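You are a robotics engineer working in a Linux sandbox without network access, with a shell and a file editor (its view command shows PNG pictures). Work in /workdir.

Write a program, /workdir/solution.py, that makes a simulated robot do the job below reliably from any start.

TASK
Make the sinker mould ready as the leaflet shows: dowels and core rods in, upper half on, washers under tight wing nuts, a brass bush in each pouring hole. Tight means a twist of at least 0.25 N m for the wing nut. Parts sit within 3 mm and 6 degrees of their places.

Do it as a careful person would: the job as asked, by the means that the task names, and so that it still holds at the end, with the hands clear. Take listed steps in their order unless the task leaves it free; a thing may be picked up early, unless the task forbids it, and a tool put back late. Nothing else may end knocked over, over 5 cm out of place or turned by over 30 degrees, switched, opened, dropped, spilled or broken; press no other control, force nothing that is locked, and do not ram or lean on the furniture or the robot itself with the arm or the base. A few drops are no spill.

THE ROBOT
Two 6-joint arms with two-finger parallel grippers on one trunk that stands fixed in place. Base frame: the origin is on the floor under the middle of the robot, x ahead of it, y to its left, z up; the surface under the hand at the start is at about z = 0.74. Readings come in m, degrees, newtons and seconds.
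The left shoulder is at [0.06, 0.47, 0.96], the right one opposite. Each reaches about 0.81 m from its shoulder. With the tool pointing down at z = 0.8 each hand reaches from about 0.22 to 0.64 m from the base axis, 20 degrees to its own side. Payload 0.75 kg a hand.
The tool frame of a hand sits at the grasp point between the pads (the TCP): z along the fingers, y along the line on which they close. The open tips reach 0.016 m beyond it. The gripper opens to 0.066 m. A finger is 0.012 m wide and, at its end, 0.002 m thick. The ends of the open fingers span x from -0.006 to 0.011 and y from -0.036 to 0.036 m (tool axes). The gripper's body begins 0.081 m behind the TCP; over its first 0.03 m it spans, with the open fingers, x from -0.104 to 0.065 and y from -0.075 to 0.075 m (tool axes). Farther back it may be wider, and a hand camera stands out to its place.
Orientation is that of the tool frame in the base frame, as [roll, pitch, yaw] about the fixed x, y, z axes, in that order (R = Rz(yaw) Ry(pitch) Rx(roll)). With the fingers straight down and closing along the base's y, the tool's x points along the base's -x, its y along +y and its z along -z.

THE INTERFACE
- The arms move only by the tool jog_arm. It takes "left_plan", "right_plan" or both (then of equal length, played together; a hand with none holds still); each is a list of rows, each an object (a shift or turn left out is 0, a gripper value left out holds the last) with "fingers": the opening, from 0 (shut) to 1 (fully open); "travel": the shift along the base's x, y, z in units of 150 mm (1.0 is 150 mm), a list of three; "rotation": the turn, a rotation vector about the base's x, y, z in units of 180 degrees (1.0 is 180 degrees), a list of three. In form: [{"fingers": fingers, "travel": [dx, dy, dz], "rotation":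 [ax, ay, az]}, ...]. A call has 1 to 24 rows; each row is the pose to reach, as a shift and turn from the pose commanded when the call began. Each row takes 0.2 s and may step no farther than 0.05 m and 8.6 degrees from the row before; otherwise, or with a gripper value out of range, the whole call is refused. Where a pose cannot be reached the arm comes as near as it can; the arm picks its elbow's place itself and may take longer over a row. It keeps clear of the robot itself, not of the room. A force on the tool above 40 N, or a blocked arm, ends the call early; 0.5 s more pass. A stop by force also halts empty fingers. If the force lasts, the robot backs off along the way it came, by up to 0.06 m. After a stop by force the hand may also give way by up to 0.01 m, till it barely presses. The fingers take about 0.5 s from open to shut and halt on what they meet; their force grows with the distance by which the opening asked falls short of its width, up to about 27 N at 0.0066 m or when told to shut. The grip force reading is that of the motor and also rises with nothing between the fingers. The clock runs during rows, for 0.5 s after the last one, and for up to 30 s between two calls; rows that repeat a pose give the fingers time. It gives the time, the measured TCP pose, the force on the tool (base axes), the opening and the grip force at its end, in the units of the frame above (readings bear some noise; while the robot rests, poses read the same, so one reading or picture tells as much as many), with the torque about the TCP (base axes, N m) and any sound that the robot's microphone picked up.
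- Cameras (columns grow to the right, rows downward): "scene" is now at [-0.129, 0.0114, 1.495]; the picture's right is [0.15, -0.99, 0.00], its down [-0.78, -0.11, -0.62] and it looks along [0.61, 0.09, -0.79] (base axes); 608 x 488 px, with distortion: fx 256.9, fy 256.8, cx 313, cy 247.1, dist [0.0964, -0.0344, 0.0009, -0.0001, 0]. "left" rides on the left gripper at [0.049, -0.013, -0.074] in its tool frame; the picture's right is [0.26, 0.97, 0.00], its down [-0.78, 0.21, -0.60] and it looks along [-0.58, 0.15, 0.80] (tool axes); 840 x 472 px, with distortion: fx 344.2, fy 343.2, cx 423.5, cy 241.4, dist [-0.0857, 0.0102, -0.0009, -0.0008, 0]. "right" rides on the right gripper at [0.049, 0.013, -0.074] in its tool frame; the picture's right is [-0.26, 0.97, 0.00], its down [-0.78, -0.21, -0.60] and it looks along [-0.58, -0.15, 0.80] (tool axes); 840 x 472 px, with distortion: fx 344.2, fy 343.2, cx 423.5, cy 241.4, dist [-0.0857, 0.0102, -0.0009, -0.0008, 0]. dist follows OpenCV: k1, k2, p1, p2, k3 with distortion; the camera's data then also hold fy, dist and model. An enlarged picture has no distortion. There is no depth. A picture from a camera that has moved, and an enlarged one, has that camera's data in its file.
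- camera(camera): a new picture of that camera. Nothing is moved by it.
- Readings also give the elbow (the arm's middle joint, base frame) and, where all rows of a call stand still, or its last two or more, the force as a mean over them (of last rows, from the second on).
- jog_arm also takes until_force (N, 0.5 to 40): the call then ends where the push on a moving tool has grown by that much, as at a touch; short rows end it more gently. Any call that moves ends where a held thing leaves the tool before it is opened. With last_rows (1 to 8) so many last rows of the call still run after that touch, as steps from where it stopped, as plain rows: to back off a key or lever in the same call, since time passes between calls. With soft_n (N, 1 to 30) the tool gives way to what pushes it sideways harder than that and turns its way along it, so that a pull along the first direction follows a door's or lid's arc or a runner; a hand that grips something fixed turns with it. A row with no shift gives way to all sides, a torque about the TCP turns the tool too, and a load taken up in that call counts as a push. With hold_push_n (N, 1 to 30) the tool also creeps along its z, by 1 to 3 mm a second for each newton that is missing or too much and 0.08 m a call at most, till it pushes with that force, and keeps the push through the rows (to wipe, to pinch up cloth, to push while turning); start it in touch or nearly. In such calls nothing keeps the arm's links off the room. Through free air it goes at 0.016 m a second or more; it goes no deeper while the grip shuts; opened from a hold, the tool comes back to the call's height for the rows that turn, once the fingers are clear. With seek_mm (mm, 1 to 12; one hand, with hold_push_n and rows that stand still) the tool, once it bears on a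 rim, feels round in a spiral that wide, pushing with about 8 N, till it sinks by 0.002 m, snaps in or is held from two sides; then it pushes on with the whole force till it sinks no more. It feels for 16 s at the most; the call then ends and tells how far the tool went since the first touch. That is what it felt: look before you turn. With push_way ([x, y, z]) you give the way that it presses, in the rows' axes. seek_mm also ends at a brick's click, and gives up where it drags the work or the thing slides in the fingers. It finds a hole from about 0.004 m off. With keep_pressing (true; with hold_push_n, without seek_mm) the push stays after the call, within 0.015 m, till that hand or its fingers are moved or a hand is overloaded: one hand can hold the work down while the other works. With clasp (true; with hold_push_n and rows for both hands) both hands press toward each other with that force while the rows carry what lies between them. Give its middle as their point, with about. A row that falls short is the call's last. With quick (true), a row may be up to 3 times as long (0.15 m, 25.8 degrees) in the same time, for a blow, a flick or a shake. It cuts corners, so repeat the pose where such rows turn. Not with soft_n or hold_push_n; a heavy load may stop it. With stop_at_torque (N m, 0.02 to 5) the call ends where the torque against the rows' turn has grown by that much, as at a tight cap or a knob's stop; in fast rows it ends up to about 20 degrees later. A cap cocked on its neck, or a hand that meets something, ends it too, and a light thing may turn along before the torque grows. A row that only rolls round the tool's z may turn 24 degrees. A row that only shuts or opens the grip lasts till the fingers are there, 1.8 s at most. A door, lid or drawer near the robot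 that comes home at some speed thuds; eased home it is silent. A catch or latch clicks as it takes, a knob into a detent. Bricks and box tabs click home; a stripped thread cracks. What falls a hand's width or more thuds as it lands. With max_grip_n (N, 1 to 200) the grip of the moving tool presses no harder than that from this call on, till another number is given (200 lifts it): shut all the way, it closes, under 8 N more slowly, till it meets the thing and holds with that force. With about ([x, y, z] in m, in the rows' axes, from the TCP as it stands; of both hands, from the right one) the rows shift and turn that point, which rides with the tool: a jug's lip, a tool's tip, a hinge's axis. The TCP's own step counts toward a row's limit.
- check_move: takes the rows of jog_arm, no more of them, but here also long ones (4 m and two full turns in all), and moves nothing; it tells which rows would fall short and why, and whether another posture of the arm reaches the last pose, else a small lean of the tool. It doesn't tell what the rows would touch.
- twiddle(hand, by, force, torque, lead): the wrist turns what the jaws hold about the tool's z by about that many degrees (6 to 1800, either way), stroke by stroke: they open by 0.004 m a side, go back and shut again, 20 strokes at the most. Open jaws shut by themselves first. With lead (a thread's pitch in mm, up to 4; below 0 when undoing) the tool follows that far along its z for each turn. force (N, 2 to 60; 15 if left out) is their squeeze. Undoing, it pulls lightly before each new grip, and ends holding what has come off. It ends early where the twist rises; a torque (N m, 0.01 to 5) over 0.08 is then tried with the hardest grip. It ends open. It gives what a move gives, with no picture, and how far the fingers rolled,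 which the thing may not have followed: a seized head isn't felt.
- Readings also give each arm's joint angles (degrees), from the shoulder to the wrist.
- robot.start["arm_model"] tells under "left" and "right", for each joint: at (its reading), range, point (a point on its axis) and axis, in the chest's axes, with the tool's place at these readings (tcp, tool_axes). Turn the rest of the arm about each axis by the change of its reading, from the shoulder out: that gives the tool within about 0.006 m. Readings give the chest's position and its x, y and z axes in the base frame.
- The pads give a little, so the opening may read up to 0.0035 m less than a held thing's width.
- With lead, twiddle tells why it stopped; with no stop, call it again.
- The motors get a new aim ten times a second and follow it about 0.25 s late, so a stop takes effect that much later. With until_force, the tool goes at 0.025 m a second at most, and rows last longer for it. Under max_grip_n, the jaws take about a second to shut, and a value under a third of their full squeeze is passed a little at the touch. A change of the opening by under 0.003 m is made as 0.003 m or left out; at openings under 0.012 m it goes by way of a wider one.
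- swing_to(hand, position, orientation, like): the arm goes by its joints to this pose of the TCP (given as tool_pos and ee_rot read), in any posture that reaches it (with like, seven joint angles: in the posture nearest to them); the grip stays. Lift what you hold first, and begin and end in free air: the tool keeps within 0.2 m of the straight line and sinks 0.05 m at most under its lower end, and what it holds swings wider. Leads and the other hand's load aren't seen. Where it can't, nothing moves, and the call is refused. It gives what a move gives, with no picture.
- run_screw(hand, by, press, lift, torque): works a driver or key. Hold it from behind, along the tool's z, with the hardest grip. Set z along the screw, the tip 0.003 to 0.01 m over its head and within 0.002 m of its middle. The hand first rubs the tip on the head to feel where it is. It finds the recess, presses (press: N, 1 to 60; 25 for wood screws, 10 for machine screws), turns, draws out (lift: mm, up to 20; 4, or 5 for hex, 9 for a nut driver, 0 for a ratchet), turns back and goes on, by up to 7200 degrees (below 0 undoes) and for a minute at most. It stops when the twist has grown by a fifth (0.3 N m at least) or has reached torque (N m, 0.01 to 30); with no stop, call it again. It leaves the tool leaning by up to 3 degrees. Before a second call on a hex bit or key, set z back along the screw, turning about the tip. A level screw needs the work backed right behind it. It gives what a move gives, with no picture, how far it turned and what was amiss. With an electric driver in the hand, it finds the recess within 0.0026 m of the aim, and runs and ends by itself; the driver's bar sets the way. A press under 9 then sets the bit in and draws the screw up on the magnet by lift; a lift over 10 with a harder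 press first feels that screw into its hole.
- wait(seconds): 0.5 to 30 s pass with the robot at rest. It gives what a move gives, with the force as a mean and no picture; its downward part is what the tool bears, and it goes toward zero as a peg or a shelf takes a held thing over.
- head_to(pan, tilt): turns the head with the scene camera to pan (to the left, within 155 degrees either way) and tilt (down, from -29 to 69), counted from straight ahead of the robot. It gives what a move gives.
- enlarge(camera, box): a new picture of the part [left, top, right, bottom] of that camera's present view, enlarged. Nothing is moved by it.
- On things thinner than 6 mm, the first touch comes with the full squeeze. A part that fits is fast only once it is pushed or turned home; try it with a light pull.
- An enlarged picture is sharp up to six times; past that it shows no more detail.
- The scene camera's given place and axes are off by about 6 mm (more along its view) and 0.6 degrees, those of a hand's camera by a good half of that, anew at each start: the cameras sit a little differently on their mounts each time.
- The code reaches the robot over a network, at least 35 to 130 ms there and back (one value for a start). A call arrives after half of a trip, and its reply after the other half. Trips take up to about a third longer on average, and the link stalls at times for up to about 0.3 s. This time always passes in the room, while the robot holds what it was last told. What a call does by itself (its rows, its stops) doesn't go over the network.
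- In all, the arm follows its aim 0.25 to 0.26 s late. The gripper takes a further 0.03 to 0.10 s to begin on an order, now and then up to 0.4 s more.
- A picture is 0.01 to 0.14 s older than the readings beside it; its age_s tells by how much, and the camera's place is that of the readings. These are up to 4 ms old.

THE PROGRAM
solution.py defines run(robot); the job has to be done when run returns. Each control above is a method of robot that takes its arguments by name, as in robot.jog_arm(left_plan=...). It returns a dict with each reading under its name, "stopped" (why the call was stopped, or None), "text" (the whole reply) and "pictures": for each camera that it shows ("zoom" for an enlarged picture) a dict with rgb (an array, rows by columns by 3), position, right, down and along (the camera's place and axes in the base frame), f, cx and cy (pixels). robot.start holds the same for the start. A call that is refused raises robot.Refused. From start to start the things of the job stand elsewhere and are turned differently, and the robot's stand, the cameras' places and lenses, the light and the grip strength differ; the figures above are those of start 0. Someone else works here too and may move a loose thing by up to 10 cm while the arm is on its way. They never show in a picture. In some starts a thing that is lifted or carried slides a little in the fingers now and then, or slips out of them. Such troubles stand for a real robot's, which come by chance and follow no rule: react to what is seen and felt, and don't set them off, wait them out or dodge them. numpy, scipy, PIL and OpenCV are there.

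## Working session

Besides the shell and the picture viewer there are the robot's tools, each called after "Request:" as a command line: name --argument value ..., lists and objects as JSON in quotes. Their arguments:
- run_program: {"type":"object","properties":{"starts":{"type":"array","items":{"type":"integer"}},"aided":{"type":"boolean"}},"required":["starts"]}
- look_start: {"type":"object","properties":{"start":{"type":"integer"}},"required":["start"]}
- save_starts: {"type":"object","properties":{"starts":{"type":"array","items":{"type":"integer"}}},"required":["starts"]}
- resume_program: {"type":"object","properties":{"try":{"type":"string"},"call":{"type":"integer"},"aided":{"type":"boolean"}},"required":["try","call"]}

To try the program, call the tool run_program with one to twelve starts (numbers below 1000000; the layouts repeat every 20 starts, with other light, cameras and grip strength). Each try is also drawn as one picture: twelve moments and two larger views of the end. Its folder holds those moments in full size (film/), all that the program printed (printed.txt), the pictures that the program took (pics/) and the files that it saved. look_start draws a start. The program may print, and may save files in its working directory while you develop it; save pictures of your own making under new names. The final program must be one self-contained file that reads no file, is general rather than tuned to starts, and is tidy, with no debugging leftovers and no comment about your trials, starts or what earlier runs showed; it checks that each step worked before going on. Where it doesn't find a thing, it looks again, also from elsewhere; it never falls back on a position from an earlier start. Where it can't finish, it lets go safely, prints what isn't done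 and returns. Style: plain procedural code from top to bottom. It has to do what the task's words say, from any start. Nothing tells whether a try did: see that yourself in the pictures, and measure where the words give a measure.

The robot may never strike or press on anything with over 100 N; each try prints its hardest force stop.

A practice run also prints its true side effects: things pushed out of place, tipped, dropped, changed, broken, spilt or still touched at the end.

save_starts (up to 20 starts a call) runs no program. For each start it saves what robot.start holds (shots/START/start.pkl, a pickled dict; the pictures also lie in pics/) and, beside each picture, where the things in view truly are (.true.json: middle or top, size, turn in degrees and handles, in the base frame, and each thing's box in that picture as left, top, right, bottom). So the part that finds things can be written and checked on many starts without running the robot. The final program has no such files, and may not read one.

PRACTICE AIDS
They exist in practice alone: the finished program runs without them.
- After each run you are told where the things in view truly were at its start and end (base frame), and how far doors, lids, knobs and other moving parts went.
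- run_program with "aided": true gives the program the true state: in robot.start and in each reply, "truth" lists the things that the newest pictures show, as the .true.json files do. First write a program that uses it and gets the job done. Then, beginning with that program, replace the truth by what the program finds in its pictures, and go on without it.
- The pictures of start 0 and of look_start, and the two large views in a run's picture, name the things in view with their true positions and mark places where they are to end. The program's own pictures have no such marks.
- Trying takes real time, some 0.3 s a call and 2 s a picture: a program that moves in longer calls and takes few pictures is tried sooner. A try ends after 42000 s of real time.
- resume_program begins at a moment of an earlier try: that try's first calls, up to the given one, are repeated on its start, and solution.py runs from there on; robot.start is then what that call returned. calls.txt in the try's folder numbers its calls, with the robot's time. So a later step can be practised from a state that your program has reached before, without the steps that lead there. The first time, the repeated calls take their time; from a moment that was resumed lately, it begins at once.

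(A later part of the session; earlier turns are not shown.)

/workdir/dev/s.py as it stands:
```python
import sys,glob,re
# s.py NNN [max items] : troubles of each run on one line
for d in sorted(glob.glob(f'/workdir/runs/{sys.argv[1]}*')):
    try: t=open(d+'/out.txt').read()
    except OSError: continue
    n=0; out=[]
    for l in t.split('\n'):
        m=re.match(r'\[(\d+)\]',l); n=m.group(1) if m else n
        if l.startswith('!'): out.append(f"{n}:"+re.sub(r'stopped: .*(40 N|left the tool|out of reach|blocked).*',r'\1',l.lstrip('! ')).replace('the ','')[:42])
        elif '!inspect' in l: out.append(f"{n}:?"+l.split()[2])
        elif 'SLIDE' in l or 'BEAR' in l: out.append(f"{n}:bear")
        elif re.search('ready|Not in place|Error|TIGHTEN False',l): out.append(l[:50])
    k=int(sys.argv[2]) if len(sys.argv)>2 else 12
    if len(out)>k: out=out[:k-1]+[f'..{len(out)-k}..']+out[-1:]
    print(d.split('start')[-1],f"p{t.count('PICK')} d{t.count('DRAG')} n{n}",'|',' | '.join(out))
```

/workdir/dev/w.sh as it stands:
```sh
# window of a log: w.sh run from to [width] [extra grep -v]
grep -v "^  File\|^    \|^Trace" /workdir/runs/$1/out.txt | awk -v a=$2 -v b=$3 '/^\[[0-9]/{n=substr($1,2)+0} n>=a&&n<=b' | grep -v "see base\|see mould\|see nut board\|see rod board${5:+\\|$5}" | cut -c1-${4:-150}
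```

Request:
run_program --starts '[300,301,302,303,306,307,309,311,312,315,317,318]' --aided true

```text
start 300: the program ran to its end; ended at 1403 s after 972 calls; force stops 0; side effects: none; picture: runs/049_start300/film.png
truly, at the start (base frame, m): sinker mould base middle [0.445, 0.026, 0.77], turned 43.0 degrees; core rod middle [0.491, 0.478, 0.746], turned 18.0 degrees; brass sprue bush middle [0.304, 0.347, 0.751], turned -91.0 degrees; core rod middle [0.394, 0.361, 0.758], turned -90.0 degrees; brass sprue bush middle [0.355, 0.472, 0.751], turned -179.0 degrees; core rod middle [0.394, 0.315, 0.758], turned -90.0 degrees; brass sprue bush middle [0.505, 0.315, 0.765], turned -90.0 degrees; core rod middle [0.394, 0.269, 0.758], turned -90.0 degrees; brass sprue bush middle [0.382, 0.416, 0.763], turned -97.0 degrees; core rod middle [0.394, 0.223, 0.758], turned -90.0 degrees; brass sprue bush middle [0.318, 0.294, 0.751], turned -61.0 degrees; upper mould half middle [0.505, -0.275, 0.76], turned -90.0 degrees; steel dowel middle [0.32, -0.318, 0.755], turned 95.0 degrees; thick washer middle [0.375, -0.185, 0.761], turned -90.0 degrees; steel dowel middle [0.455, -0.308, 0.767], turned 59.0 degrees; thick washer middle [0.375, -0.245, 0.761], turned -90.0 degrees
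truly, at the end (base frame, m): sinker mould base middle [0.35, 0.014, 0.77], turned 68.0 degrees; core rod middle [0.321, -0.047, 0.772], turned -22.0 degrees; brass sprue bush middle [0.322, -0.011, 0.791], turned -10.0 degrees; core rod middle [0.347, 0.016, 0.772], turned 68.0 degrees; brass sprue bush middle [0.309, -0.042, 0.791], turned -51.0 degrees; core rod middle [0.334, -0.016, 0.772], turned 68.0 degrees; brass sprue bush middle [0.346, 0.053, 0.791], turned -124.0 degrees; core rod middle [0.359, 0.048, 0.772], turned 68.0 degrees; brass sprue bush middle [0.334, 0.021, 0.791], turned -179.0 degrees; core rod middle [0.371, 0.079, 0.772], turned 68.0 degrees; brass sprue bush middle [0.359, 0.084, 0.791], turned -143.0 degrees; upper mould half middle [0.334, 0.022, 0.78], turned 68.0 degrees; steel dowel middle [0.287, -0.056, 0.772], turned 155.0 degrees; thick washer middle [0.295, -0.077, 0.79], turned -74.0 degrees; steel dowel middle [0.353, 0.109, 0.772], turned -53.0 degrees; thick washer middle [0.373, 0.12, 0.79], turned 18.0 degrees

start 301: the program ran to its end; ended at 1889 s after 1295 calls; force stops 0; side effects: none; picture: runs/049_start301/film.png
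truly, at the start (base frame, m): sinker mould base middle [0.5, 0.012, 0.77], turned -12.0 degrees; core rod middle [0.503, 0.426, 0.758], turned -115.0 degrees; brass sprue bush middle [0.575, 0.472, 0.751], turned 2.0 degrees; core rod middle [0.676, 0.424, 0.751], turned -55.0 degrees; brass sprue bush middle [0.478, 0.357, 0.763], turned 145.0 degrees; core rod middle [0.494, 0.315, 0.758], turned -90.0 degrees; brass sprue bush middle [0.605, 0.315, 0.765], turned -90.0 degrees; core rod middle [0.494, 0.269, 0.758], turned -90.0 degrees; brass sprue bush middle [0.408, 0.445, 0.751], turned -88.0 degrees; core rod middle [0.423, 0.209, 0.746], turned -5.0 degrees; brass sprue bush middle [0.585, 0.163, 0.751], turned -179.0 degrees; upper mould half middle [0.561, -0.241, 0.76], turned -80.0 degrees; steel dowel middle [0.678, -0.318, 0.755], turned 129.0 degrees; thick washer middle [0.418, -0.174, 0.761], turned -80.0 degrees; steel dowel middle [0.461, -0.227, 0.767], turned -68.0 degrees; thick washer middle [0.428, -0.233, 0.761], turned -80.0 degrees
truly, at the end (base frame, m): sinker mould base middle [0.388, 0.017, 0.77], turned 92.0 degrees; core rod middle [0.383, 0.018, 0.772], turned 92.0 degrees; brass sprue bush middle [0.369, 0.085, 0.791], turned -100.0 degrees; core rod middle [0.386, -0.05, 0.772], turned 92.0 degrees; brass sprue bush middle [0.37, 0.052, 0.791], turned 108.0 degrees; core rod middle [0.383, 0.051, 0.772], turned 92.0 degrees; brass sprue bush middle [0.372, -0.016, 0.791], turned -137.0 degrees; core rod middle [0.385, -0.016, 0.772], turned 93.0 degrees; brass sprue bush middle [0.371, 0.017, 0.791], turned 151.0 degrees; core rod middle [0.381, 0.085, 0.772], turned 93.0 degrees; brass sprue bush middle [0.374, -0.051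, 0.791], turned -24.0 degrees; upper mould half middle [0.371, 0.017, 0.78], turned 92.0 degrees; thick washer middle [0.366, 0.122, 0.79], turned -180.0 degrees; steel dowel middle [0.359, -0.073, 0.772], turned 20.0 degrees; thick washer middle [0.374, -0.09, 0.79], turned -63.0 degrees; wing nut middle [0.374, -0.089, 0.803], turned -2.0 degrees

start 302: the program ran to its end; ended at 1551 s after 1089 calls; force stops 0; side effects: none; picture: runs/049_start302/film.png
truly, at the start (base frame, m): sinker mould base middle [0.462, 0.137, 0.77], turned 39.0 degrees; core rod middle [0.521, 0.541, 0.758], turned 91.0 degrees; brass sprue bush middle [0.435, 0.594, 0.751], turned -56.0 degrees; core rod middle [0.448, 0.463, 0.758], turned -90.0 degrees; brass sprue bush middle [0.521, 0.498, 0.763], turned -88.0 degrees; core rod middle [0.448, 0.417, 0.758], turned -90.0 degrees; brass sprue bush middle [0.559, 0.418, 0.765], turned -90.0 degrees; core rod middle [0.449, 0.371, 0.758], turned -90.0 degrees; brass sprue bush middle [0.527, 0.331, 0.763], turned 7.0 degrees; core rod middle [0.449, 0.325, 0.758], turned -90.0 degrees; brass sprue bush middle [0.6, 0.542, 0.763], turned -67.0 degrees; upper mould half middle [0.555, -0.175, 0.76], turned -90.0 degrees; steel dowel middle [0.368, -0.205, 0.755], turned -1.0 degrees; thick washer middle [0.425, -0.085, 0.761], turned -90.0 degrees; steel dowel middle [0.492, -0.115, 0.767], turned 84.0 degrees; thick washer middle [0.425, -0.145, 0.761], turned -90.0 degrees
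truly, at the end (base frame, m): sinker mould base middle [0.347, 0.095, 0.77], turned 91.0 degrees; core rod middle [0.34, 0.128, 0.772], turned 92.0 degrees; brass sprue bush middle [0.329, 0.094, 0.791], turned 30.0 degrees; core rod middle [0.34, 0.162, 0.772], turned 91.0 degrees; brass sprue bush middle [0.327, 0.162, 0.791], turned -108.0 degrees; core rod middle [0.341, 0.095, 0.772], turned 92.0 degrees; brass sprue bush middle [0.329, 0.061, 0.791], turned -138.0 degrees; core rod middle [0.343, 0.027, 0.772], turned 92.0 degrees; brass sprue bush middle [0.327, 0.129, 0.791], turned -23.0 degrees; core rod middle [0.344, 0.061, 0.772], turned 92.0 degrees; brass sprue bush middle [0.33, 0.027, 0.791], turned -146.0 degrees; upper mould half middle [0.328, 0.095, 0.78], turned 91.0 degrees; steel dowel middle [0.316, 0.005, 0.772], turned -80.0 degrees; thick washer middle [0.331, -0.012, 0.79], turned -33.0 degrees; steel dowel middle [0.311, 0.183, 0.772], turned 46.0 degrees; thick washer middle [0.327, 0.2, 0.79], turned 169.0 degrees

start 303: the program ran to its end; ended at 1543 s after 1065 calls; force stops 0; side effects: none; picture: runs/049_start303/film.png
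truly, at the start (base frame, m): sinker mould base middle [0.529, 0.058, 0.77], turned -90.0 degrees; core rod middle [0.509, 0.48, 0.758], turned -16.0 degrees; brass sprue bush middle [0.424, 0.432, 0.751], turned -97.0 degrees; core rod middle [0.5, 0.406, 0.758], turned -92.0 degrees; brass sprue bush middle [0.409, 0.394, 0.751], turned 88.0 degrees; core rod middle [0.498, 0.36, 0.758], turned -92.0 degrees; brass sprue bush middle [0.609, 0.356, 0.765], turned -92.0 degrees; core rod middle [0.497, 0.314, 0.758], turned -92.0 degrees; brass sprue bush middle [0.608, 0.31, 0.765], turned -92.0 degrees; core rod middle [0.43, 0.51, 0.758], turned 36.0 degrees; brass sprue bush middle [0.557, 0.519, 0.751], turned -177.0 degrees; upper mould half middle [0.605, -0.225, 0.76], turned -90.0 degrees; steel dowel middle [0.666, -0.29, 0.745], turned 90.0 degrees; thick washer middle [0.475, -0.135, 0.761], turned -90.0 degrees; steel dowel middle [0.692, -0.269, 0.755], turned -62.0 degrees; thick washer middle [0.475, -0.195, 0.761], turned -90.0 degrees
truly, at the end (base frame, m): sinker mould base middle [0.4, 0.047, 0.77], turned -91.0 degrees; core rod middle [0.404, 0.014, 0.772], turned -90.0 degrees; brass sprue bush middle [0.418, 0.014, 0.791], turned -174.0 degrees; core rod middle [0.405, 0.082, 0.772], turned -91.0 degrees; brass sprue bush middle [0.417, -0.02, 0.791], turned -85.0 degrees; core rod middle [0.406, 0.116, 0.772], turned -91.0 degrees; brass sprue bush middle [0.418, 0.048, 0.791], turned -132.0 degrees; core rod middle [0.403, 0.048, 0.772], turned -91.0 degrees; brass sprue bush middle [0.419, 0.082, 0.791], turned -137.0 degrees; core rod middle [0.404, -0.02, 0.772], turned -91.0 degrees; brass sprue bush middle [0.419, 0.116,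 0.791], turned 31.0 degrees; upper mould half middle [0.418, 0.048, 0.78], turned -91.0 degrees; thick washer middle [0.416, -0.059, 0.79], turned -75.0 degrees; steel dowel middle [0.431, -0.042, 0.772], turned 77.0 degrees; wing nut middle [0.416, -0.059, 0.803], turned -175.0 degrees; wing nut middle [0.419, 0.153, 0.803], turned 90.0 degrees

start 306: the program ran to its end; ended at 1506 s after 1004 calls; force stops 0; side effects: none; picture: runs/049_start306/film.png
truly, at the start (base frame, m): sinker mould base middle [0.483, 0.086, 0.77], turned 17.0 degrees; core rod middle [0.513, 0.534, 0.75], turned -16.0 degrees; brass sprue bush middle [0.531, 0.451, 0.763], turned 167.0 degrees; core rod middle [0.444, 0.411, 0.758], turned -90.0 degrees; brass sprue bush middle [0.515, 0.271, 0.763], turned 27.0 degrees; core rod middle [0.444, 0.365, 0.758], turned -90.0 degrees; brass sprue bush middle [0.555, 0.365, 0.765], turned -90.0 degrees; core rod middle [0.444, 0.319, 0.758], turned -90.0 degrees; brass sprue bush middle [0.616, 0.483, 0.751], turned -79.0 degrees; core rod middle [0.388, 0.259, 0.764], turned -53.0 degrees; brass sprue bush middle [0.352, 0.454, 0.751], turned 83.0 degrees; upper mould half middle [0.555, -0.225, 0.76], turned -90.0 degrees; steel dowel middle [0.366, -0.281, 0.755], turned -79.0 degrees; thick washer middle [0.425, -0.135, 0.761], turned -90.0 degrees; steel dowel middle [0.422, -0.329, 0.767], turned -3.0 degrees; thick washer middle [0.425, -0.195, 0.761], turned -90.0 degrees
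truly, at the end (base frame, m): sinker mould base middle [0.347, 0.047, 0.77], turned 92.0 degrees; core rod middle [0.343, 0.013, 0.772], turned 92.0 degrees; brass sprue bush middle [0.327, 0.08, 0.791], turned 98.0 degrees; core rod middle [0.34, 0.081, 0.772], turned 93.0 degrees; brass sprue bush middle [0.33, 0.012, 0.791], turned -11.0 degrees; core rod middle [0.338, 0.115, 0.772], turned 92.0 degrees; brass sprue bush middle [0.328, 0.046, 0.791], turned -138.0 degrees; core rod middle [0.342, 0.047, 0.772], turned 93.0 degrees; brass sprue bush middle [0.332, -0.022, 0.791], turned -160.0 degrees; core rod middle [0.344, -0.021, 0.772], turned 93.0 degrees; brass sprue bush middle [0.325, 0.114, 0.791], turned 149.0 degrees; upper mould half middle [0.328, 0.046, 0.78], turned 93.0 degrees; steel dowel middle [0.31, 0.134, 0.772], turned 152.0 degrees; thick washer middle [0.333, -0.06, 0.79], turned -43.0 degrees; steel dowel middle [0.317, -0.043, 0.772], turned 125.0 degrees; wing nut middle [0.333, -0.06, 0.803], turned 154.0 degrees

start 307: the program ran to its end; ended at 1437 s after 996 calls; force stops 0; side effects: none; picture: runs/049_start307/film.png
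truly, at the start (base frame, m): sinker mould base middle [0.508, 0.013, 0.77], turned 12.0 degrees; core rod middle [0.444, 0.457, 0.758], turned -90.0 degrees; brass sprue bush middle [0.461, 0.415, 0.763], turned -159.0 degrees; core rod middle [0.36, 0.388, 0.746], turned 18.0 degrees; brass sprue bush middle [0.598, 0.459, 0.763], turned -165.0 degrees; core rod middle [0.444, 0.365, 0.758], turned -90.0 degrees; brass sprue bush middle [0.555, 0.365, 0.765], turned -90.0 degrees; core rod middle [0.444, 0.319, 0.758], turned -90.0 degrees; brass sprue bush middle [0.555, 0.319, 0.765], turned -90.0 degrees; core rod middle [0.389, 0.196, 0.751], turned -179.0 degrees; brass sprue bush middle [0.555, 0.273, 0.765], turned -90.0 degrees; upper mould half middle [0.555, -0.225, 0.76], turned -90.0 degrees; steel dowel middle [0.358, -0.307, 0.755], turned 67.0 degrees; thick washer middle [0.425, -0.135, 0.761], turned -90.0 degrees; steel dowel middle [0.445, -0.241, 0.767], turned 33.0 degrees; thick washer middle [0.425, -0.195, 0.761], turned -90.0 degrees
truly, at the end (base frame, m): sinker mould base middle [0.344, 0.048, 0.77], turned 92.0 degrees; core rod middle [0.341, 0.048, 0.772], turned 93.0 degrees; brass sprue bush middle [0.324, 0.116, 0.791], turned 144.0 degrees; core rod middle [0.341, -0.02, 0.772], turned 93.0 degrees; brass sprue bush middle [0.328, 0.014, 0.791], turned 136.0 degrees; core rod middle [0.341, 0.014, 0.772], turned 92.0 degrees; brass sprue bush middle [0.326, 0.082, 0.791], turned -137.0 degrees; core rod middle [0.338, 0.082, 0.772], turned 92.0 degrees; brass sprue bush middle [0.327, 0.047, 0.791], turned -140.0 degrees; core rod middle [0.337, 0.116, 0.772], turned 92.0 degrees; brass sprue bush middle [0.329, -0.021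, 0.791], turned -140.0 degrees; upper mould half middle [0.327, 0.048, 0.78], turned 92.0 degrees; steel dowel middle [0.315, -0.042, 0.772], turned 171.0 degrees; thick washer middle [0.322, 0.154, 0.79], turned -141.0 degrees; steel dowel middle [0.308, 0.136, 0.772], turned -25.0 degrees; thick washer middle [0.33, -0.059, 0.79], turned -71.0 degrees

start 309: the program ran to its end; ended at 1373 s after 935 calls; force stops 0; side effects: none; picture: runs/049_start309/film.png
truly, at the start (base frame, m): sinker mould base middle [0.431, 0.075, 0.77], turned 160.0 degrees; core rod middle [0.356, 0.469, 0.758], turned 117.0 degrees; brass sprue bush middle [0.426, 0.415, 0.768], turned 100.0 degrees; core rod middle [0.437, 0.28, 0.758], turned 91.0 degrees; brass sprue bush middle [0.472, 0.433, 0.763], turned -48.0 degrees; core rod middle [0.393, 0.363, 0.758], turned -88.0 degrees; brass sprue bush middle [0.503, 0.368, 0.765], turned -88.0 degrees; core rod middle [0.395, 0.317, 0.758], turned -88.0 degrees; brass sprue bush middle [0.532, 0.471, 0.763], turned 78.0 degrees; core rod middle [0.448, 0.51, 0.746], turned 3.0 degrees; brass sprue bush middle [0.358, 0.272, 0.763], turned 6.0 degrees; upper mould half middle [0.505, -0.225, 0.76], turned -90.0 degrees; steel dowel middle [0.343, -0.327, 0.767], turned -174.0 degrees; thick washer middle [0.375, -0.135, 0.761], turned -90.0 degrees; steel dowel middle [0.41, -0.291, 0.767], turned 27.0 degrees; thick washer middle [0.375, -0.195, 0.761], turned -90.0 degrees
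truly, at the end (base frame, m): sinker mould base middle [0.306, 0.047, 0.77], turned 93.0 degrees; core rod middle [0.299, 0.081, 0.772], turned 93.0 degrees; brass sprue bush middle [0.284, 0.115, 0.791], turned 52.0 degrees; core rod middle [0.297, 0.115, 0.772], turned 93.0 degrees; brass sprue bush middle [0.287, 0.047, 0.791], turned -105.0 degrees; core rod middle [0.301, 0.047, 0.772], turned 93.0 degrees; brass sprue bush middle [0.292, -0.021, 0.791], turned -135.0 degrees; core rod middle [0.303, 0.013, 0.772], turned 93.0 degrees; brass sprue bush middle [0.29, 0.013, 0.791], turned 10.0 degrees; core rod middle [0.304, -0.021, 0.772], turned -177.0 degrees; brass sprue bush middle [0.286, 0.081, 0.791], turned -21.0 degrees; upper mould half middle [0.288, 0.047, 0.78], turned 93.0 degrees; steel dowel middle [0.277, -0.043, 0.772], turned -79.0 degrees; thick washer middle [0.282, 0.152, 0.79], turned 163.0 degrees; steel dowel middle [0.268, 0.134, 0.772], turned -2.0 degrees; thick washer middle [0.294, -0.059, 0.79], turned -141.0 degrees

start 311: the program ran to its end; ended at 1591 s after 1076 calls; force stops 0; side effects: none; picture: runs/049_start311/film.png
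truly, at the start (base frame, m): sinker mould base middle [0.527, -0.035, 0.77], turned -88.0 degrees; core rod middle [0.408, 0.397, 0.758], turned -46.0 degrees; brass sprue bush middle [0.591, 0.378, 0.763], turned 5.0 degrees; core rod middle [0.445, 0.327, 0.758], turned -93.0 degrees; brass sprue bush middle [0.522, 0.438, 0.751], turned -14.0 degrees; core rod middle [0.444, 0.265, 0.758], turned -90.0 degrees; brass sprue bush middle [0.555, 0.265, 0.765], turned -90.0 degrees; core rod middle [0.444, 0.219, 0.758], turned -90.0 degrees; brass sprue bush middle [0.517, 0.209, 0.763], turned 95.0 degrees; core rod middle [0.353, 0.125, 0.751], turned 122.0 degrees; brass sprue bush middle [0.562, 0.126, 0.754], turned 158.0 degrees; upper mould half middle [0.555, -0.325, 0.76], turned -90.0 degrees; steel dowel middle [0.437, -0.358, 0.767], turned -168.0 degrees; thick washer middle [0.425, -0.235, 0.761], turned -90.0 degrees; steel dowel middle [0.497, -0.272, 0.767], turned -49.0 degrees; thick washer middle [0.425, -0.295, 0.761], turned -90.0 degrees
truly, at the end (base frame, m): sinker mould base middle [0.355, 0.004, 0.77], turned -100.0 degrees; core rod middle [0.353, -0.031, 0.772], turned -99.0 degrees; brass sprue bush middle [0.379, 0.035, 0.791], turned -46.0 degrees; core rod middle [0.366, 0.036, 0.772], turned -100.0 degrees; brass sprue bush middle [0.373, 0.001, 0.791], turned -35.0 degrees; core rod middle [0.36, 0.003, 0.772], turned -99.0 degrees; brass sprue bush middle [0.384, 0.069, 0.791], turned -140.0 degrees; core rod middle [0.372, 0.07, 0.772], turned -99.0 degrees; brass sprue bush middle [0.362, -0.066, 0.791], turned 160.0 degrees; core rod middle [0.349, -0.064, 0.772], turned -99.0 degrees; brass sprue bush middle [0.367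, -0.032, 0.791], turned 167.0 degrees; upper mould half middle [0.373, 0.001, 0.78], turned -100.0 degrees; steel dowel middle [0.372, -0.089, 0.772], turned -127.0 degrees; thick washer middle [0.355, -0.104, 0.79], turned -18.0 degrees; thick washer middle [0.39, 0.105, 0.79], turned -150.0 degrees; wing nut middle [0.39, 0.105, 0.803], turned 41.0 degrees

start 312: the program ran to its end; ended at 1735 s after 1182 calls; force stops 0; side effects: none; picture: runs/049_start312/film.png
truly, at the start (base frame, m): sinker mould base middle [0.449, -0.074, 0.77], turned -10.0 degrees; core rod middle [0.454, 0.391, 0.758], turned -37.0 degrees; brass sprue bush middle [0.562, 0.138, 0.763], turned -175.0 degrees; core rod middle [0.355, 0.382, 0.746], turned 152.0 degrees; brass sprue bush middle [0.63, 0.365, 0.751], turned -89.0 degrees; core rod middle [0.444, 0.265, 0.758], turned -90.0 degrees; brass sprue bush middle [0.555, 0.265, 0.765], turned -90.0 degrees; core rod middle [0.444, 0.219, 0.758], turned -90.0 degrees; brass sprue bush middle [0.423, 0.302, 0.763], turned 148.0 degrees; core rod middle [0.444, 0.173, 0.758], turned -90.0 degrees; brass sprue bush middle [0.529, 0.175, 0.763], turned -172.0 degrees; upper mould half middle [0.561, -0.325, 0.76], turned -90.0 degrees; steel dowel middle [0.416, -0.408, 0.767], turned -28.0 degrees; thick washer middle [0.431, -0.235, 0.761], turned -90.0 degrees; steel dowel middle [0.366, -0.346, 0.755], turned -84.0 degrees; thick washer middle [0.431, -0.295, 0.761], turned -90.0 degrees
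truly, at the end (base frame, m): sinker mould base middle [0.354, -0.012, 0.77], turned 89.0 degrees; core rod middle [0.35, -0.011, 0.772], turned 90.0 degrees; brass sprue bush middle [0.337, -0.045, 0.791], turned 153.0 degrees; core rod middle [0.349, -0.08, 0.772], turned 89.0 degrees; brass sprue bush middle [0.336, -0.079, 0.791], turned -110.0 degrees; core rod middle [0.35, -0.045, 0.772], turned 90.0 degrees; brass sprue bush middle [0.338, -0.011, 0.791], turned -131.0 degrees; core rod middle [0.352, 0.057, 0.772], turned 89.0 degrees; brass sprue bush middle [0.338, 0.023, 0.791], turned 116.0 degrees; core rod middle [0.352, 0.023, 0.772], turned 89.0 degrees; brass sprue bush middle [0.339, 0.057, 0.791], turned 150.0 degrees; upper mould half middle [0.337, -0.011, 0.78], turned 89.0 degrees; steel dowel middle [0.32, -0.1, 0.772], turned 88.0 degrees; thick washer middle [0.339, 0.095, 0.79], turned 139.0 degrees; steel dowel middle [0.323, 0.078, 0.772], turned -136.0 degrees; thick washer middle [0.334, -0.117, 0.79], turned -55.0 degrees

start 315: the program ran to its end; ended at 1304 s after 917 calls; force stops 0; side effects: none; picture: runs/049_start315/film.png
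truly, at the start (base frame, m): sinker mould base middle [0.398, 0.07, 0.77], turned 95.0 degrees; core rod middle [0.365, 0.441, 0.758], turned -163.0 degrees; brass sprue bush middle [0.462, 0.439, 0.763], turned 139.0 degrees; core rod middle [0.477, 0.533, 0.751], turned -5.0 degrees; brass sprue bush middle [0.573, 0.482, 0.751], turned 88.0 degrees; core rod middle [0.389, 0.37, 0.758], turned -91.0 degrees; brass sprue bush middle [0.499, 0.369, 0.765], turned -91.0 degrees; core rod middle [0.388, 0.324, 0.758], turned -91.0 degrees; brass sprue bush middle [0.412, 0.416, 0.763], turned -3.0 degrees; core rod middle [0.388, 0.278, 0.758], turned -91.0 degrees; brass sprue bush middle [0.411, 0.453, 0.763], turned -179.0 degrees; upper mould half middle [0.501, -0.225, 0.76], turned -87.0 degrees; steel dowel middle [0.348, -0.311, 0.767], turned -63.0 degrees; thick washer middle [0.367, -0.142, 0.761], turned -87.0 degrees; steel dowel middle [0.444, -0.19, 0.767], turned 66.0 degrees; thick washer middle [0.37, -0.202, 0.761], turned -87.0 degrees
truly, at the end (base frame, m): sinker mould base middle [0.314, 0.046, 0.77], turned 97.0 degrees; core rod middle [0.318, -0.022, 0.772], turned 97.0 degrees; brass sprue bush middle [0.292, 0.078, 0.791], turned 82.0 degrees; core rod middle [0.3, 0.113, 0.772], turned 97.0 degrees; brass sprue bush middle [0.306, -0.024, 0.791], turned 80.0 degrees; core rod middle [0.313, 0.011, 0.772], turned 97.0 degrees; brass sprue bush middle [0.287, 0.111, 0.791], turned -136.0 degrees; core rod middle [0.309, 0.045, 0.772], turned 97.0 degrees; brass sprue bush middle [0.296, 0.043, 0.791], turned -15.0 degrees; core rod middle [0.304, 0.079, 0.772], turned 97.0 degrees; brass sprue bush middle [0.301, 0.01, 0.791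], turned 130.0 degrees; upper mould half middle [0.297, 0.044, 0.78], turned 98.0 degrees; steel dowel middle [0.293, -0.047, 0.772], turned 53.0 degrees; thick washer middle [0.311, -0.062, 0.79], turned -50.0 degrees; wing nut middle [0.283, 0.149, 0.803], turned -106.0 degrees; wing nut middle [0.31, -0.062, 0.803], turned -160.0 degrees

start 317: the program ran to its end; ended at 1551 s after 1050 calls; force stops 0; side effects: none; picture: runs/049_start317/film.png
truly, at the start (base frame, m): sinker mould base middle [0.453, -0.012, 0.77], turned 147.0 degrees; core rod middle [0.394, 0.407, 0.758], turned -90.0 degrees; brass sprue bush middle [0.301, 0.381, 0.751], turned -88.0 degrees; core rod middle [0.557, 0.457, 0.746], turned -87.0 degrees; brass sprue bush middle [0.369, 0.444, 0.763], turned 136.0 degrees; core rod middle [0.394, 0.315, 0.758], turned -90.0 degrees; brass sprue bush middle [0.505, 0.315, 0.765], turned -90.0 degrees; core rod middle [0.394, 0.269, 0.758], turned -90.0 degrees; brass sprue bush middle [0.471, 0.43, 0.763], turned 160.0 degrees; core rod middle [0.394, 0.223, 0.758], turned -90.0 degrees; brass sprue bush middle [0.42, 0.364, 0.763], turned -106.0 degrees; upper mould half middle [0.505, -0.275, 0.76], turned -90.0 degrees; steel dowel middle [0.417, -0.368, 0.767], turned 51.0 degrees; thick washer middle [0.375, -0.185, 0.761], turned -90.0 degrees; steel dowel middle [0.434, -0.221, 0.767], turned -83.0 degrees; thick washer middle [0.375, -0.245, 0.761], turned -90.0 degrees
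truly, at the end (base frame, m): sinker mould base middle [0.308, 0.011, 0.77], turned 88.0 degrees; core rod middle [0.305, 0.046, 0.772], turned 88.0 degrees; brass sprue bush middle [0.288, -0.055, 0.791], turned -174.0 degrees; core rod middle [0.301, -0.056, 0.772], turned 88.0 degrees; brass sprue bush middle [0.29, -0.021, 0.791], turned -156.0 degrees; core rod middle [0.303, -0.022, 0.772], turned 88.0 degrees; brass sprue bush middle [0.29, 0.013, 0.791], turned -133.0 degrees; core rod middle [0.304, 0.08, 0.772], turned 88.0 degrees; brass sprue bush middle [0.292, 0.081, 0.791], turned 100.0 degrees; core rod middle [0.303, 0.012, 0.772], turned 89.0 degrees; brass sprue bush middle [0.291, 0.047, 0.791], turned -148.0 degrees; upper mould half middle [0.29, 0.013, 0.78], turned 88.0 degrees; steel dowel middle [0.272, -0.076, 0.772], turned 150.0 degrees; thick washer middle [0.293, 0.118, 0.79], turned 157.0 degrees; steel dowel middle [0.277, 0.102, 0.772], turned -117.0 degrees; thick washer middle [0.287, -0.095, 0.79], turned -51.0 degrees

start 318: the program ran to its end; ended at 1895 s after 1229 calls; force stops 0; side effects: none; picture: runs/049_start318/film.png
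truly, at the start (base frame, m): sinker mould base middle [0.439, -0.023, 0.77], turned -143.0 degrees; core rod middle [0.482, 0.113, 0.746], turned 105.0 degrees; brass sprue bush middle [0.37, 0.341, 0.763], turned 0.0 degrees; core rod middle [0.466, 0.416, 0.758], turned -24.0 degrees; brass sprue bush middle [0.42, 0.177, 0.763], turned -153.0 degrees; core rod middle [0.394, 0.265, 0.758], turned -90.0 degrees; brass sprue bush middle [0.505, 0.265, 0.765], turned -90.0 degrees; core rod middle [0.394, 0.219, 0.758], turned -90.0 degrees; brass sprue bush middle [0.372, 0.388, 0.763], turned 174.0 degrees; core rod middle [0.315, 0.208, 0.746], turned 175.0 degrees; brass sprue bush middle [0.472, 0.182, 0.763], turned -68.0 degrees; upper mould half middle [0.307, -0.422, 0.755], turned -83.0 degrees; steel dowel middle [0.493, -0.352, 0.767], turned -12.0 degrees; thick washer middle [0.375, -0.235, 0.761], turned -90.0 degrees; steel dowel middle [0.463, -0.352, 0.767], turned 167.0 degrees; thick washer middle [0.375, -0.295, 0.761], turned -90.0 degrees
truly, at the end (base frame, m): sinker mould base middle [0.319, -0.008, 0.77], turned -104.0 degrees; core rod middle [0.317, -0.043, 0.772], turned -104.0 degrees; brass sprue bush middle [0.329, -0.047, 0.791], turned 108.0 degrees; core rod middle [0.324, -0.01, 0.772], turned -104.0 degrees; brass sprue bush middle [0.337, -0.014, 0.791], turned 170.0 degrees; core rod middle [0.332, 0.023, 0.772], turned -104.0 degrees; brass sprue bush middle [0.353, 0.052, 0.791], turned -176.0 degrees; core rod middle [0.339, 0.057, 0.772], turned -104.0 degrees; brass sprue bush middle [0.321, -0.08, 0.791], turned -89.0 degrees; core rod middle [0.308, -0.076, 0.772], turned -104.0 degrees; brass sprue bush middle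 [0.344, 0.02, 0.791], turned -92.0 degrees; upper mould half middle [0.337, -0.013, 0.78], turned -104.0 degrees; steel dowel middle [0.372, 0.07, 0.772], turned -108.0 degrees; thick washer middle [0.311, -0.116, 0.79], turned -79.0 degrees; steel dowel middle [0.33, -0.103, 0.772], turned -156.0 degrees; thick washer middle [0.362, 0.09, 0.79], turned 146.0 degrees
```

```bash
cd /workdir; python3 dev/s.py 049 8 | cut -c1-420; cat /tmp/mocks.txt | cut -c1-200
```

```text
300 p21 d1 n969 | 415:washer does not sit right | The mould is ready.
301 p24 d17 n1292 | 124:fingers missed rod | 784:right arm left tool | The mould is ready.
302 p23 d6 n1086 | The mould is ready.
303 p23 d5 n1062 | 332:rod is not where it was | The mould is ready.
306 p21 d3 n1001 | The mould is ready.
307 p21 d6 n993 | The mould is ready.
309 p19 d4 n932 | The mould is ready.
311 p22 d4 n1072 | [831] TIGHTEN False [0.49, 0.31, 0.31, 0.46, 0.45, | The mould is ready.
312 p22 d5 n1179 | 307:dowel does not go in | The mould is ready.
315 p20 d2 n913 | The mould is ready.
317 p23 d3 n1047 | 79:left arm left tool | 412:right arm left tool | 695:fingers do not get down to nut | The mould is ready.
318 p24 d4 n1226 | 432:right arm left tool | 455:?washer#11 | 459:?washer#11 | 520:?washer#12 | 531:?washer#11 | 535:?washer#11 | 541:?washer#11 | ..12.. | The mould is ready.
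bash: line 519: setsid: command not found
```

```bash
cd /workdir && grep -h "DRAG\|base at\|^!!" runs/049_start301/out.txt | cut -c1-110 | head -60; echo; bash dev/w.sh 049_start311 815 900 200 | head -50
```

```text
[99] DRAG left -1 4 tool z [ 0.  0. -1.] to [464.63  15.92 -10.25]
[112]   base at [470.5, 13.3] -9.7
!! the fingers missed the rod
[140] DRAG left -1 2 tool z [ 0.  0. -1.] to [458.25   5.34  -6.16]
[151]   base at [460.3, 5.5] -6.8
[151] DRAG left -1 3 tool z [ 0.  0. -1.] to [471.67  21.31 -12.73]
[163]   base at [469.0, 20.1] -12.8
[163] DRAG left 1 11 tool z [ 0.64  0.   -0.77] to [475.35  88.55  10.35]
[182]   base at [470.6, 99.0] 6.3
[182] DRAG left -1 9 tool z [ 0.  0. -1.] to [467.36  42.3   24.72]
[199]   base at [468.1, 45.6] 25.7
[199] DRAG right -1 2 tool z [ 0.17  0.   -0.98] to [470.92  33.45  29.81]
[213]   base at [474.0, 32.8] 31.1
[213] DRAG right -1 5 tool z [ 0.17  0.   -0.98] to [490.46   6.75  41.64]
[226]   base at [491.0, 10.9] 40.7
[226] DRAG right -1 5 tool z [ 0.  0. -1.] to [463.91  29.06  30.25]
[239]   base at [466.5, 28.8] 32.3
[239] DRAG left 1 3 tool z [ 0.5   0.   -0.87] to [459.73  46.67  38.64]
[253]   base at [460.7, 44.1] 37.7
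[253] DRAG right -1 5 tool z [ 0.17  0.   -0.98] to [453.    6.5  45.7]
[269]   base at [460.3, 8.9] 45.8
[269] DRAG right -1 3 tool z [ 0.  0. -1.] to [471.33  33.09  42.59]
[282]   base at [464.9, 28.7] 41.6
[282] DRAG right -1 2 tool z [ 0.  0. -1.] to [457.45  12.88  43.91]
[294]   base at [461.7, 12.7] 44.6
[294] DRAG right -1 2 tool z [ 0.  0. -1.] to [460.24  26.34  40.84]
[306]   base at [456.3, 24.5] 39.8
[306] DRAG left 1 3 tool z [ 0.34  0.   -0.94] to [450.32  43.58  46.01]
[319]   base at [450.0, 38.8] 45.6
[319] DRAG right -1 5 tool z [ 0.  0. -1.] to [480.87  28.19  56.  ]
[333]   base at [480.4, 24.2] 57.0
[333] DRAG left 1 7 tool z [-0.17  0.   -0.98] to [438.13  35.07  71.47]
[350]   base at [440.3, 34.0] 72.9
[350] DRAG left 1 9 tool z [-0.  0. -1.] to [384.77  11.51  90.21]
[368]   base at [387.1, 18.2] 92.4
!! the right arm stopped: stopped in row 7 (right hand): the held thing left the tool; the commanded pose is n

[831] TIGHTEN False [0.49, 0.31, 0.31, 0.46, 0.45, 0.48, 0.38, 0.44, 0.23, 0.43, 0.42, 0.5, 0.37, 0.4, 0.41, -0.05]
[832]   jaws 58.0 -> 58.2 N 0.0
[835]   on stud 0.5 yaw 48 (12) tilt 0
[838]   jaws 22.0 -> 22.1 N 0.0
[843] TIGHTEN True [0.62, 0.55, 0.01]
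[844]   jaws 58.0 -> 58.0 N 0.0
[846]   on stud 1.1 yaw 40 (42) tilt 0
[846] SEATED nut#14 [0.3, -0.0, 1.1] 0.1
[846] PICK bush#18 [590.0, 372.8, 763.7] up [0.0, -0.01, 1.0] left grip 35 cost 0.1/0.0
[849]   see bush  0.75 w95 [-0.0, -0.3, 0.1, 0.2, 0.6, 0.0] err[-1.0, -5.4, 0.8] tilt 0/0
[851]   see bush  0.77 w95 [0.0, -0.0, 0.2, 0.1, 0.6, 0.0] err[-1.0, -5.4, 1.0] tilt 1/0
[852]   jaws 31.6 -> 31.9 N 0.0
[858]   jaws 0.0 -> 20.4 N 32.5
[860]   see bush held 0.80 w84 [0.8, 0.1, 0.1, -1.1, -0.5, 0.1] err[-1.4, -5.8, 0.3] tilt 1/1
[860] INSERT [-34.0, 18.0, 51.4]
[862]   see bush held 0.82 w84 [0.1, 0.0, -0.1, -0.1, 0.4, -0.0] err[-4.9, -2.4, 1.0] tilt 0/1
[867]   see bush held 0.82 w84 [0.1, -0.0, -0.1, -0.2, -0.1, 0.0] err[-5.1, -3.9, 0.4] tilt 1/1
[867]   misfit [[1.1, -0.5, 12.0]] F [ 4.1 -5.7  1.2]
[870]   misfit [[-0.0, 0.4, 10.6]] F [ 5.  -5.9  0.5]
[871]   misfit [[-0.5, -0.0, 7.4]] F [ 5.4 -6.5  1. ]
[872]   misfit [[-0.5, 1.2, 2.8]] F [ 5.7 -6.9 -0.5]
[873]   misfit [[-0.2, 0.6, 0.8]] F [ 4.5 -5.2  0.3]
[874]   misfit [[-0.1, 0.6, 0.3]] F [ 2.9 -4.4  3.8]
[874]   misfit [[-0.1, 0.6, 0.3]] F [ 2.9 -4.4  3.8]
[874]   misfit [[-0.1, 0.6, 0.3]] F [ 2.9 -4.4  3.8]
[874]   misfit [[-0.1, 0.6, 0.3]] F [ 2.9 -4.4  3.8]
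[874]   misfit [[-0.1, 0.6, 0.3]] F [ 2.9 -4.4  3.8]
[875]   jaws 31.6 -> 31.4 N 0.0
[877]   see bush  0.77 w97 [0.2, 0.1, 0.9, -0.3, -0.2, -0.0] err[-5.8, -3.4, 1.3] tilt 0/0
[877] SEATED bush#18 [-0.1, 0.2, 0.9] 0.3
[877] PICK bush#17 [552.6, 260.1, 766.1] up [0.01, 0.0, 1.0] left grip 35 cost 0.1/0.0
[879]   see bush  0.83 w95 [-0.0, 0.0, 0.1, 0.5, 0.6, 0.1] err[-2.4, -4.8, 1.2] tilt 0/0
[881]   see bush  0.84 w95 [-0.1, -0.0, 0.1, 0.1, -0.1, -0.0] err[-2.5, -4.9, 1.3] tilt 1/0
[882]   jaws 31.6 -> 31.4 N 0.1
[887]   jaws 0.0 -> 21.0 N 32.4
[889]   see bush held 0.79 w82 [0.8, -0.1, 0.3, 0.5, 0.3, -0.1] err[-2.2, -4.7, 0.2] tilt 1/0
[889] INSERT [-68.0, 18.0, 51.4]
[891]   see bush held 0.80 w82 [0.0, -0.0, -0.1, 0.0, -0.3, -0.0] err[-4.5, -3.2, 0.4] tilt 0/1
[896]   see bush held 0.80 w82 [0.0, -0.0, -0.1, -0.1, -0.5, -0.0] err[-4.3, -3.1, 0.4] tilt 1/1
[896]   misfit [[0.6, -0.5, 10.9]] F [ 3.9 -5.4 -0.1]
[899]   misfit [[0.3, -0.1, 12.1]] F [ 4.9 -4.6 -0.1]
[900]   misfit [[0.3, -0.0, 8.4]] F [ 5.8 -4.7  0.8]
```

```bash
cd /workdir && bash dev/w.sh 049_start318 405 700 150 "misfit" | head -120
```

```text
[406]   see rod held 0.78 w84 [0.0, 0.0, -0.0, -0.1, 0.2, -0.0] err[0.6, -1.1, -0.2] tilt 90/1
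[409]   jaws 22.8 -> 23.0 N 0.1
[411]   see rod  0.81 w76 [-0.1, 0.1, -0.2, 0.7, -0.4, -0.2] err[0.6, -1.2, -0.2] tilt 90/1
[411] SEATED rod#5 [-0.0, -0.1, -0.2] 0.4
[413]   see dowel  0.71 w42 [0.1, 0.1, 1.3, -0.2, 0.2, -0.0] err[-0.1, -0.2, 1.3] tilt 0/0
[413] SEATED dowel#4 [-0.1, 0.0, 1.3] 0.3
[413]   see dowel  NOT SEEN [0.0, 0.0, 0.0, 0.0, 0.0, 0.0] err[0.5, -1.2, 0.0] tilt 0/0
[416]   see dowel  0.75 w42 [0.0, -0.0, 1.4, 0.1, 0.3, 0.0] err[0.5, -1.1, 1.4] tilt 0/0
[416] SEATED dowel#3 [0.0, 0.0, 1.4] 0.3
[418]   see rod  0.84 w85 [-0.5, 0.3, -0.1, 1.0, -0.7, -0.4] err[0.8, -0.4, -0.1] tilt 90/1
[418] SEATED rod#7 [-0.2, -0.6, -0.1] 0.6
[418]   see rod  0.84 w76 [0.3, 0.1, 0.3, 0.8, -0.4, -0.2] err[0.5, -0.6, 0.3] tilt 90/1
[418] SEATED rod#8 [-0.2, 0.2, 0.3] 0.3
[418]   see rod  0.83 w34 [0.1, -0.1, 0.2, -0.0, -0.0, -0.0] err[0.2, -0.8, 0.2] tilt 90/1
[418] SEATED rod#6 [0.0, 0.1, 0.2] 0.0
[418]   see rod  NOT SEEN [0.0, 0.0, 0.0, 0.0, 0.0, 0.0] err[-0.0, 0.2, 0.0] tilt 90/1
[420]   see rod  0.83 w85 [1.1, -0.3, -0.2, 1.7, -0.7, 0.0] err[1.1, -0.1, -0.2] tilt 90/1
[420] SEATED rod#9 [0.1, 1.1, -0.2] 0.3
[420]   see rod  0.84 w78 [0.1, 0.0, 0.1, -0.1, -0.1, -0.3] err[1.0, -0.8, 0.1] tilt 90/1
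[420] SEATED rod#5 [-0.0, 0.0, 0.1] 0.3
[420] PICK upper#10 [307.7, -423.2, 755.6] up [0.0, 0.28, 0.96] right grip 9 cost 4.6/4.1
[422]   see upper  0.82 w150 [-0.0, -0.4, -0.2, -0.1, 0.4, 0.0] err[0.6, -1.6, 0.4] tilt 16/16
[424]   see upper  0.79 w103 [0.0, -0.1, -0.0, -0.0, 0.0, -0.0] err[0.6, -1.7, 0.4] tilt 16/16
[425]   jaws 62.0 -> 61.9 N 0.1
[430]   jaws 0.0 -> 51.8 N 24.6
[432]   see upper held 0.74 w86 [0.2, 0.0, 2.4, -0.5, -0.2, -0.0] err[0.5, -0.8, 1.0] tilt 15/15
[432] INSERT [0.0, 18.0, 40.0]
!! the right arm stopped: stopped in row 20 (right hand): the held thing left the tool; the commanded pose is now the measured one
[433] CLEAR
[447] discover scene [('upper#10', [373.0, -313.8, 770.4]), 'washer#11', ('washer#12', [594.8, -448.0, 740.3])]
[447] SURVEY doubts ['washer#11', 'washer#12'] rss 350
[449]   see upper  0.84 w241 [0.0, 0.0, 0.1, 0.0, 0.0, 0.0] err[1.4, -1.1, 0.6] tilt 5/4
[449] discover right ['washer#11']
[449] inspect upper#10 True [373.0, -313.8, 770.4] [-0.6, 0.7, 1.3] err[1.4, -1.1, 0.6] tilt 5/4
[451] discover right ['washer#11']
[451] inspect washer#12 True [595.1, -447.7, 740.3] [15.9, -13.4, 11.4] err[236.9, -166.2, -10.3] tilt 68/4
[455] discover right ['washer#11']
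[455] !inspect washer#11 False [376.0, -296.0, 762.0] None 
[459] discover right ['washer#11']
[459] !inspect washer#11 False [376.0, -235.9, 762.0] None 
[462]   see dowel  0.70 w42 [0.0, 0.1, 1.2, -0.1, 0.1, 0.0] err[0.1, 0.1, 1.2] tilt 0/0
[462] SEATED dowel#4 [-0.1, 0.0, 1.2] 0.2
[462]   see dowel  NOT SEEN [0.0, 0.0, 0.0, 0.0, 0.0, 0.0] err[0.7, -0.9, 0.0] tilt 0/0
[465]   see dowel  0.72 w42 [0.0, -0.0, 1.3, 0.1, 0.2, 0.0] err[0.7, -0.9, 1.3] tilt 0/0
[465] SEATED dowel#3 [0.0, 0.0, 1.3] 0.2
[467]   see rod  0.84 w80 [-0.5, 0.3, -0.1, 0.5, -0.6, -0.4] err[0.9, -0.4, -0.1] tilt 90/1
[467] SEATED rod#7 [-0.1, -0.6, -0.1] 0.6
[467]   see rod  0.84 w81 [0.3, 0.1, 0.2, 0.5, -0.2, -0.2] err[0.7, -0.5, 0.2] tilt 90/1
[467] SEATED rod#8 [-0.2, 0.3, 0.2] 0.2
[467]   see rod  0.82 w24 [0.2, -0.1, 0.0, -0.0, -0.0, 0.0] err[0.4, -0.8, 0.0] tilt 90/1
[467] SEATED rod#6 [0.1, 0.2, 0.0] 0.0
[467]   see rod  NOT SEEN [0.0, 0.0, 0.0, 0.0, 0.0, 0.0] err[0.1, 0.3, 0.0] tilt 90/1
[469]   see rod  0.84 w85 [1.1, -0.4, -0.0, 0.8, -0.4, 0.0] err[1.2, -0.0, -0.0] tilt 90/1
[469] SEATED rod#9 [0.1, 1.1, -0.0] 0.2
[469]   see rod  0.85 w94 [0.0, -0.0, 0.3, 0.6, -0.1, -0.3] err[1.1, -0.7, 0.3] tilt 90/1
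[469] SEATED rod#5 [0.0, 0.0, 0.3] 0.3
[469] PICK upper#10 [372.3, -313.1, 771.7] up [-0.05, 0.06, 1.0] right grip 19 cost 0.7/0.6
[471]   see upper  0.84 w192 [-0.1, -0.1, 0.0, -0.1, 0.0, -0.1] err[1.2, -1.2, 0.7] tilt 5/4
[473]   see upper  0.84 w123 [-0.1, 0.0, 0.2, -0.0, -0.0, 0.0] err[1.1, -1.1, 0.8] tilt 5/4
[474]   jaws 62.0 -> 61.9 N 0.0
[479]   jaws 0.0 -> 51.8 N 25.3
[481]   see upper held 0.84 w97 [-0.2, 0.1, 0.1, -1.1, -0.1, 0.0] err[1.4, -0.4, 0.6] tilt 4/4
[481] INSERT [0.0, 18.0, 40.0]
[485]   see upper held 0.83 w97 [0.0, -0.0, -0.0, -0.1, -0.0, -0.0] err[1.1, -0.1, 0.6] tilt 0/0
[491]   see upper held 0.83 w97 [0.0, 0.0, -0.0, -0.2, 0.0, 0.0] err[0.6, -0.7, 0.5] tilt 0/0
[501]   jaws 62.0 -> 61.9 N 0.1
[503]   see upper  0.83 w172 [0.1, -0.5, 0.5, -0.0, 0.1, 0.2] err[0.5, -0.4, 0.5] tilt 0/0
[503] SEATED upper#10 [0.5, 0.2, 0.5] 0.1
[503] PUSH washer#12
[506]   see washer  0.65 w87 [0.7, -6.2, -1.2, -1.3, -0.2, 1.4] err[237.6, -172.3, -10.6] tilt 67/0
[507]   jaws 0.0 -> 0.0 N 19.4
[520] discover right ['washer#11', 'washer#12']
[520] !inspect washer#12 False [579.0, -429.4, 750.4] None 
[523]   see washer  NOT SEEN [0.0, 0.0, 0.0, 0.0, 0.0, 0.0] err[-11.4, 325.0, 29.0] tilt 0/0
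[526]   see washer  NOT SEEN [0.0, 0.0, 0.0, 0.0, 0.0, 0.0] err[-61.8, 119.0, 29.0] tilt 0/0
[531] discover left ['washer#11', 'washer#12']
[531] !inspect washer#11 False [314.6, 95.5, 759.7] None 
[535] discover left ['washer#11', 'washer#12']
[535] !inspect washer#11 False [368.0, 82.3, 798.0] None 
[541] discover right ['washer#11', ('washer#12', [341.3, 133.8, 743.8])]
[541] !inspect washer#11 False [299.1, 32.2, 775.0] None 
[548] discover left ['washer#11', 'washer#12']
[548] !inspect washer#12 False [341.3, 133.8, 743.8] None 
[553] discover left [('washer#11', [504.0, -198.4, 743.2]), ('washer#12', [353.0, -197.9, 741.8])]
[553] !inspect washer#11 False [352.5, 19.0, 798.0] [151.5, -217.4, -54.8] err[130.0, 36.6, -17.8] tilt 2/0
[556] inspect washer#12 True [353.0, -197.9, 741.8] [23.1, -37.7, 18.2] err[2.1, -0.7, -1.0] tilt 2/0
[561] inspect washer#11 True [504.0, -198.4, 743.2] [-10.6, 7.1, 8.7] err[119.4, 43.7, -9.1] tilt 77/0
[561] PICK washer#12 [376.0, -235.7, 760.0] up [0.03, -0.0, 1.0] right grip 7 cost 0.8/0.4
[564]   see washer  0.82 w83 [-0.7, 0.3, 1.1, 0.6, -0.8, 0.2] err[1.4, -0.4, 0.1] tilt 3/0
[566]   see washer  0.83 w83 [-0.1, 0.1, 0.3, -0.2, 0.8, 0.0] err[1.2, -0.4, 0.4] tilt 2/0
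[567]   jaws 31.8 -> 32.0 N 0.1
[572]   jaws 0.0 -> 20.9 N 24.6
[574]   see washer held 0.84 w64 [-0.1, -0.0, -0.2, -0.8, 0.7, 0.0] err[1.4, -0.6, 0.2] tilt 1/1
[574] INSERT [106.0, 18.0, 50.0]
[576]   see washer held 0.81 w64 [0.1, 0.0, -0.1, -0.4, 0.3, 0.0] err[0.9, -0.6, 0.4] tilt 1/1
[581]   see washer held 0.80 w65 [0.0, 0.0, -0.1, 0.3, 0.1, -0.0] err[0.5, -0.1, -0.3] tilt 1/1
[591]   jaws 31.8 -> 32.0 N 0.1
[593]   see washer  0.82 w79 [-0.3, 0.2, -0.0, 0.2, -0.2, -0.0] err[1.0, -0.5, -0.0] tilt 0/0
[593] SEATED washer#12 [-0.1, -0.3, -0.0] 0.3
[593] PICK washer#11 [493.4, -191.2, 751.9] up [-0.0, 0.97, 0.23] right grip 0 cost 10.6/6.6
[595]   see washer  NOT SEEN [0.0, 0.0, 0.0, 0.0, 0.0, 0.0] err[119.3, 103.7, -9.1] tilt 77/0
!! the washer is not where it was
[595] CLEAR
[609] SURVEY doubts [] rss 359
[614] inspect washer#11 True [492.8, -195.0, 752.0] [23.8, 4.3, 0.2] err[142.7, 104.3, -8.8] tilt 73/0
[614] PICK washer#11 [516.7, -190.7, 752.2] up [-0.06, 0.95, 0.29] right grip 13 cost 14.7/11.3
[617]   see washer  NOT SEEN [0.0, 0.0, 0.0, 0.0, 0.0, 0.0] err[142.7, 104.4, -8.8] tilt 73/0
!! the washer is not where it was
[617] CLEAR
[631] SURVEY doubts [] rss 359
[635] discover right ['washer#11']
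[635] !inspect washer#11 False [516.2, -194.7, 752.5] None 
[639]   see washer  NOT SEEN [0.0, 0.0, 0.0, 0.0, 0.0, 0.0] err[51.6, 205.3, 0.0] tilt 0/0
[643] discover left ['washer#11']
[643] !inspect washer#11 False [314.5, 94.8, 759.7] None 
[647] inspect washer#11 True [367.9, 81.9, 798.0] [-6.5, 49.6, -45.9] err[50.4, 247.5, -37.9] tilt 65/0
[647] PUSH washer#11
[649]   see washer  NOT SEEN [0.0, 0.0, 0.0, 0.0, 0.0, 0.0] err[50.4, 247.5, -37.9] tilt 65/0
!! the washer is not where it was
[649] CLEAR
```

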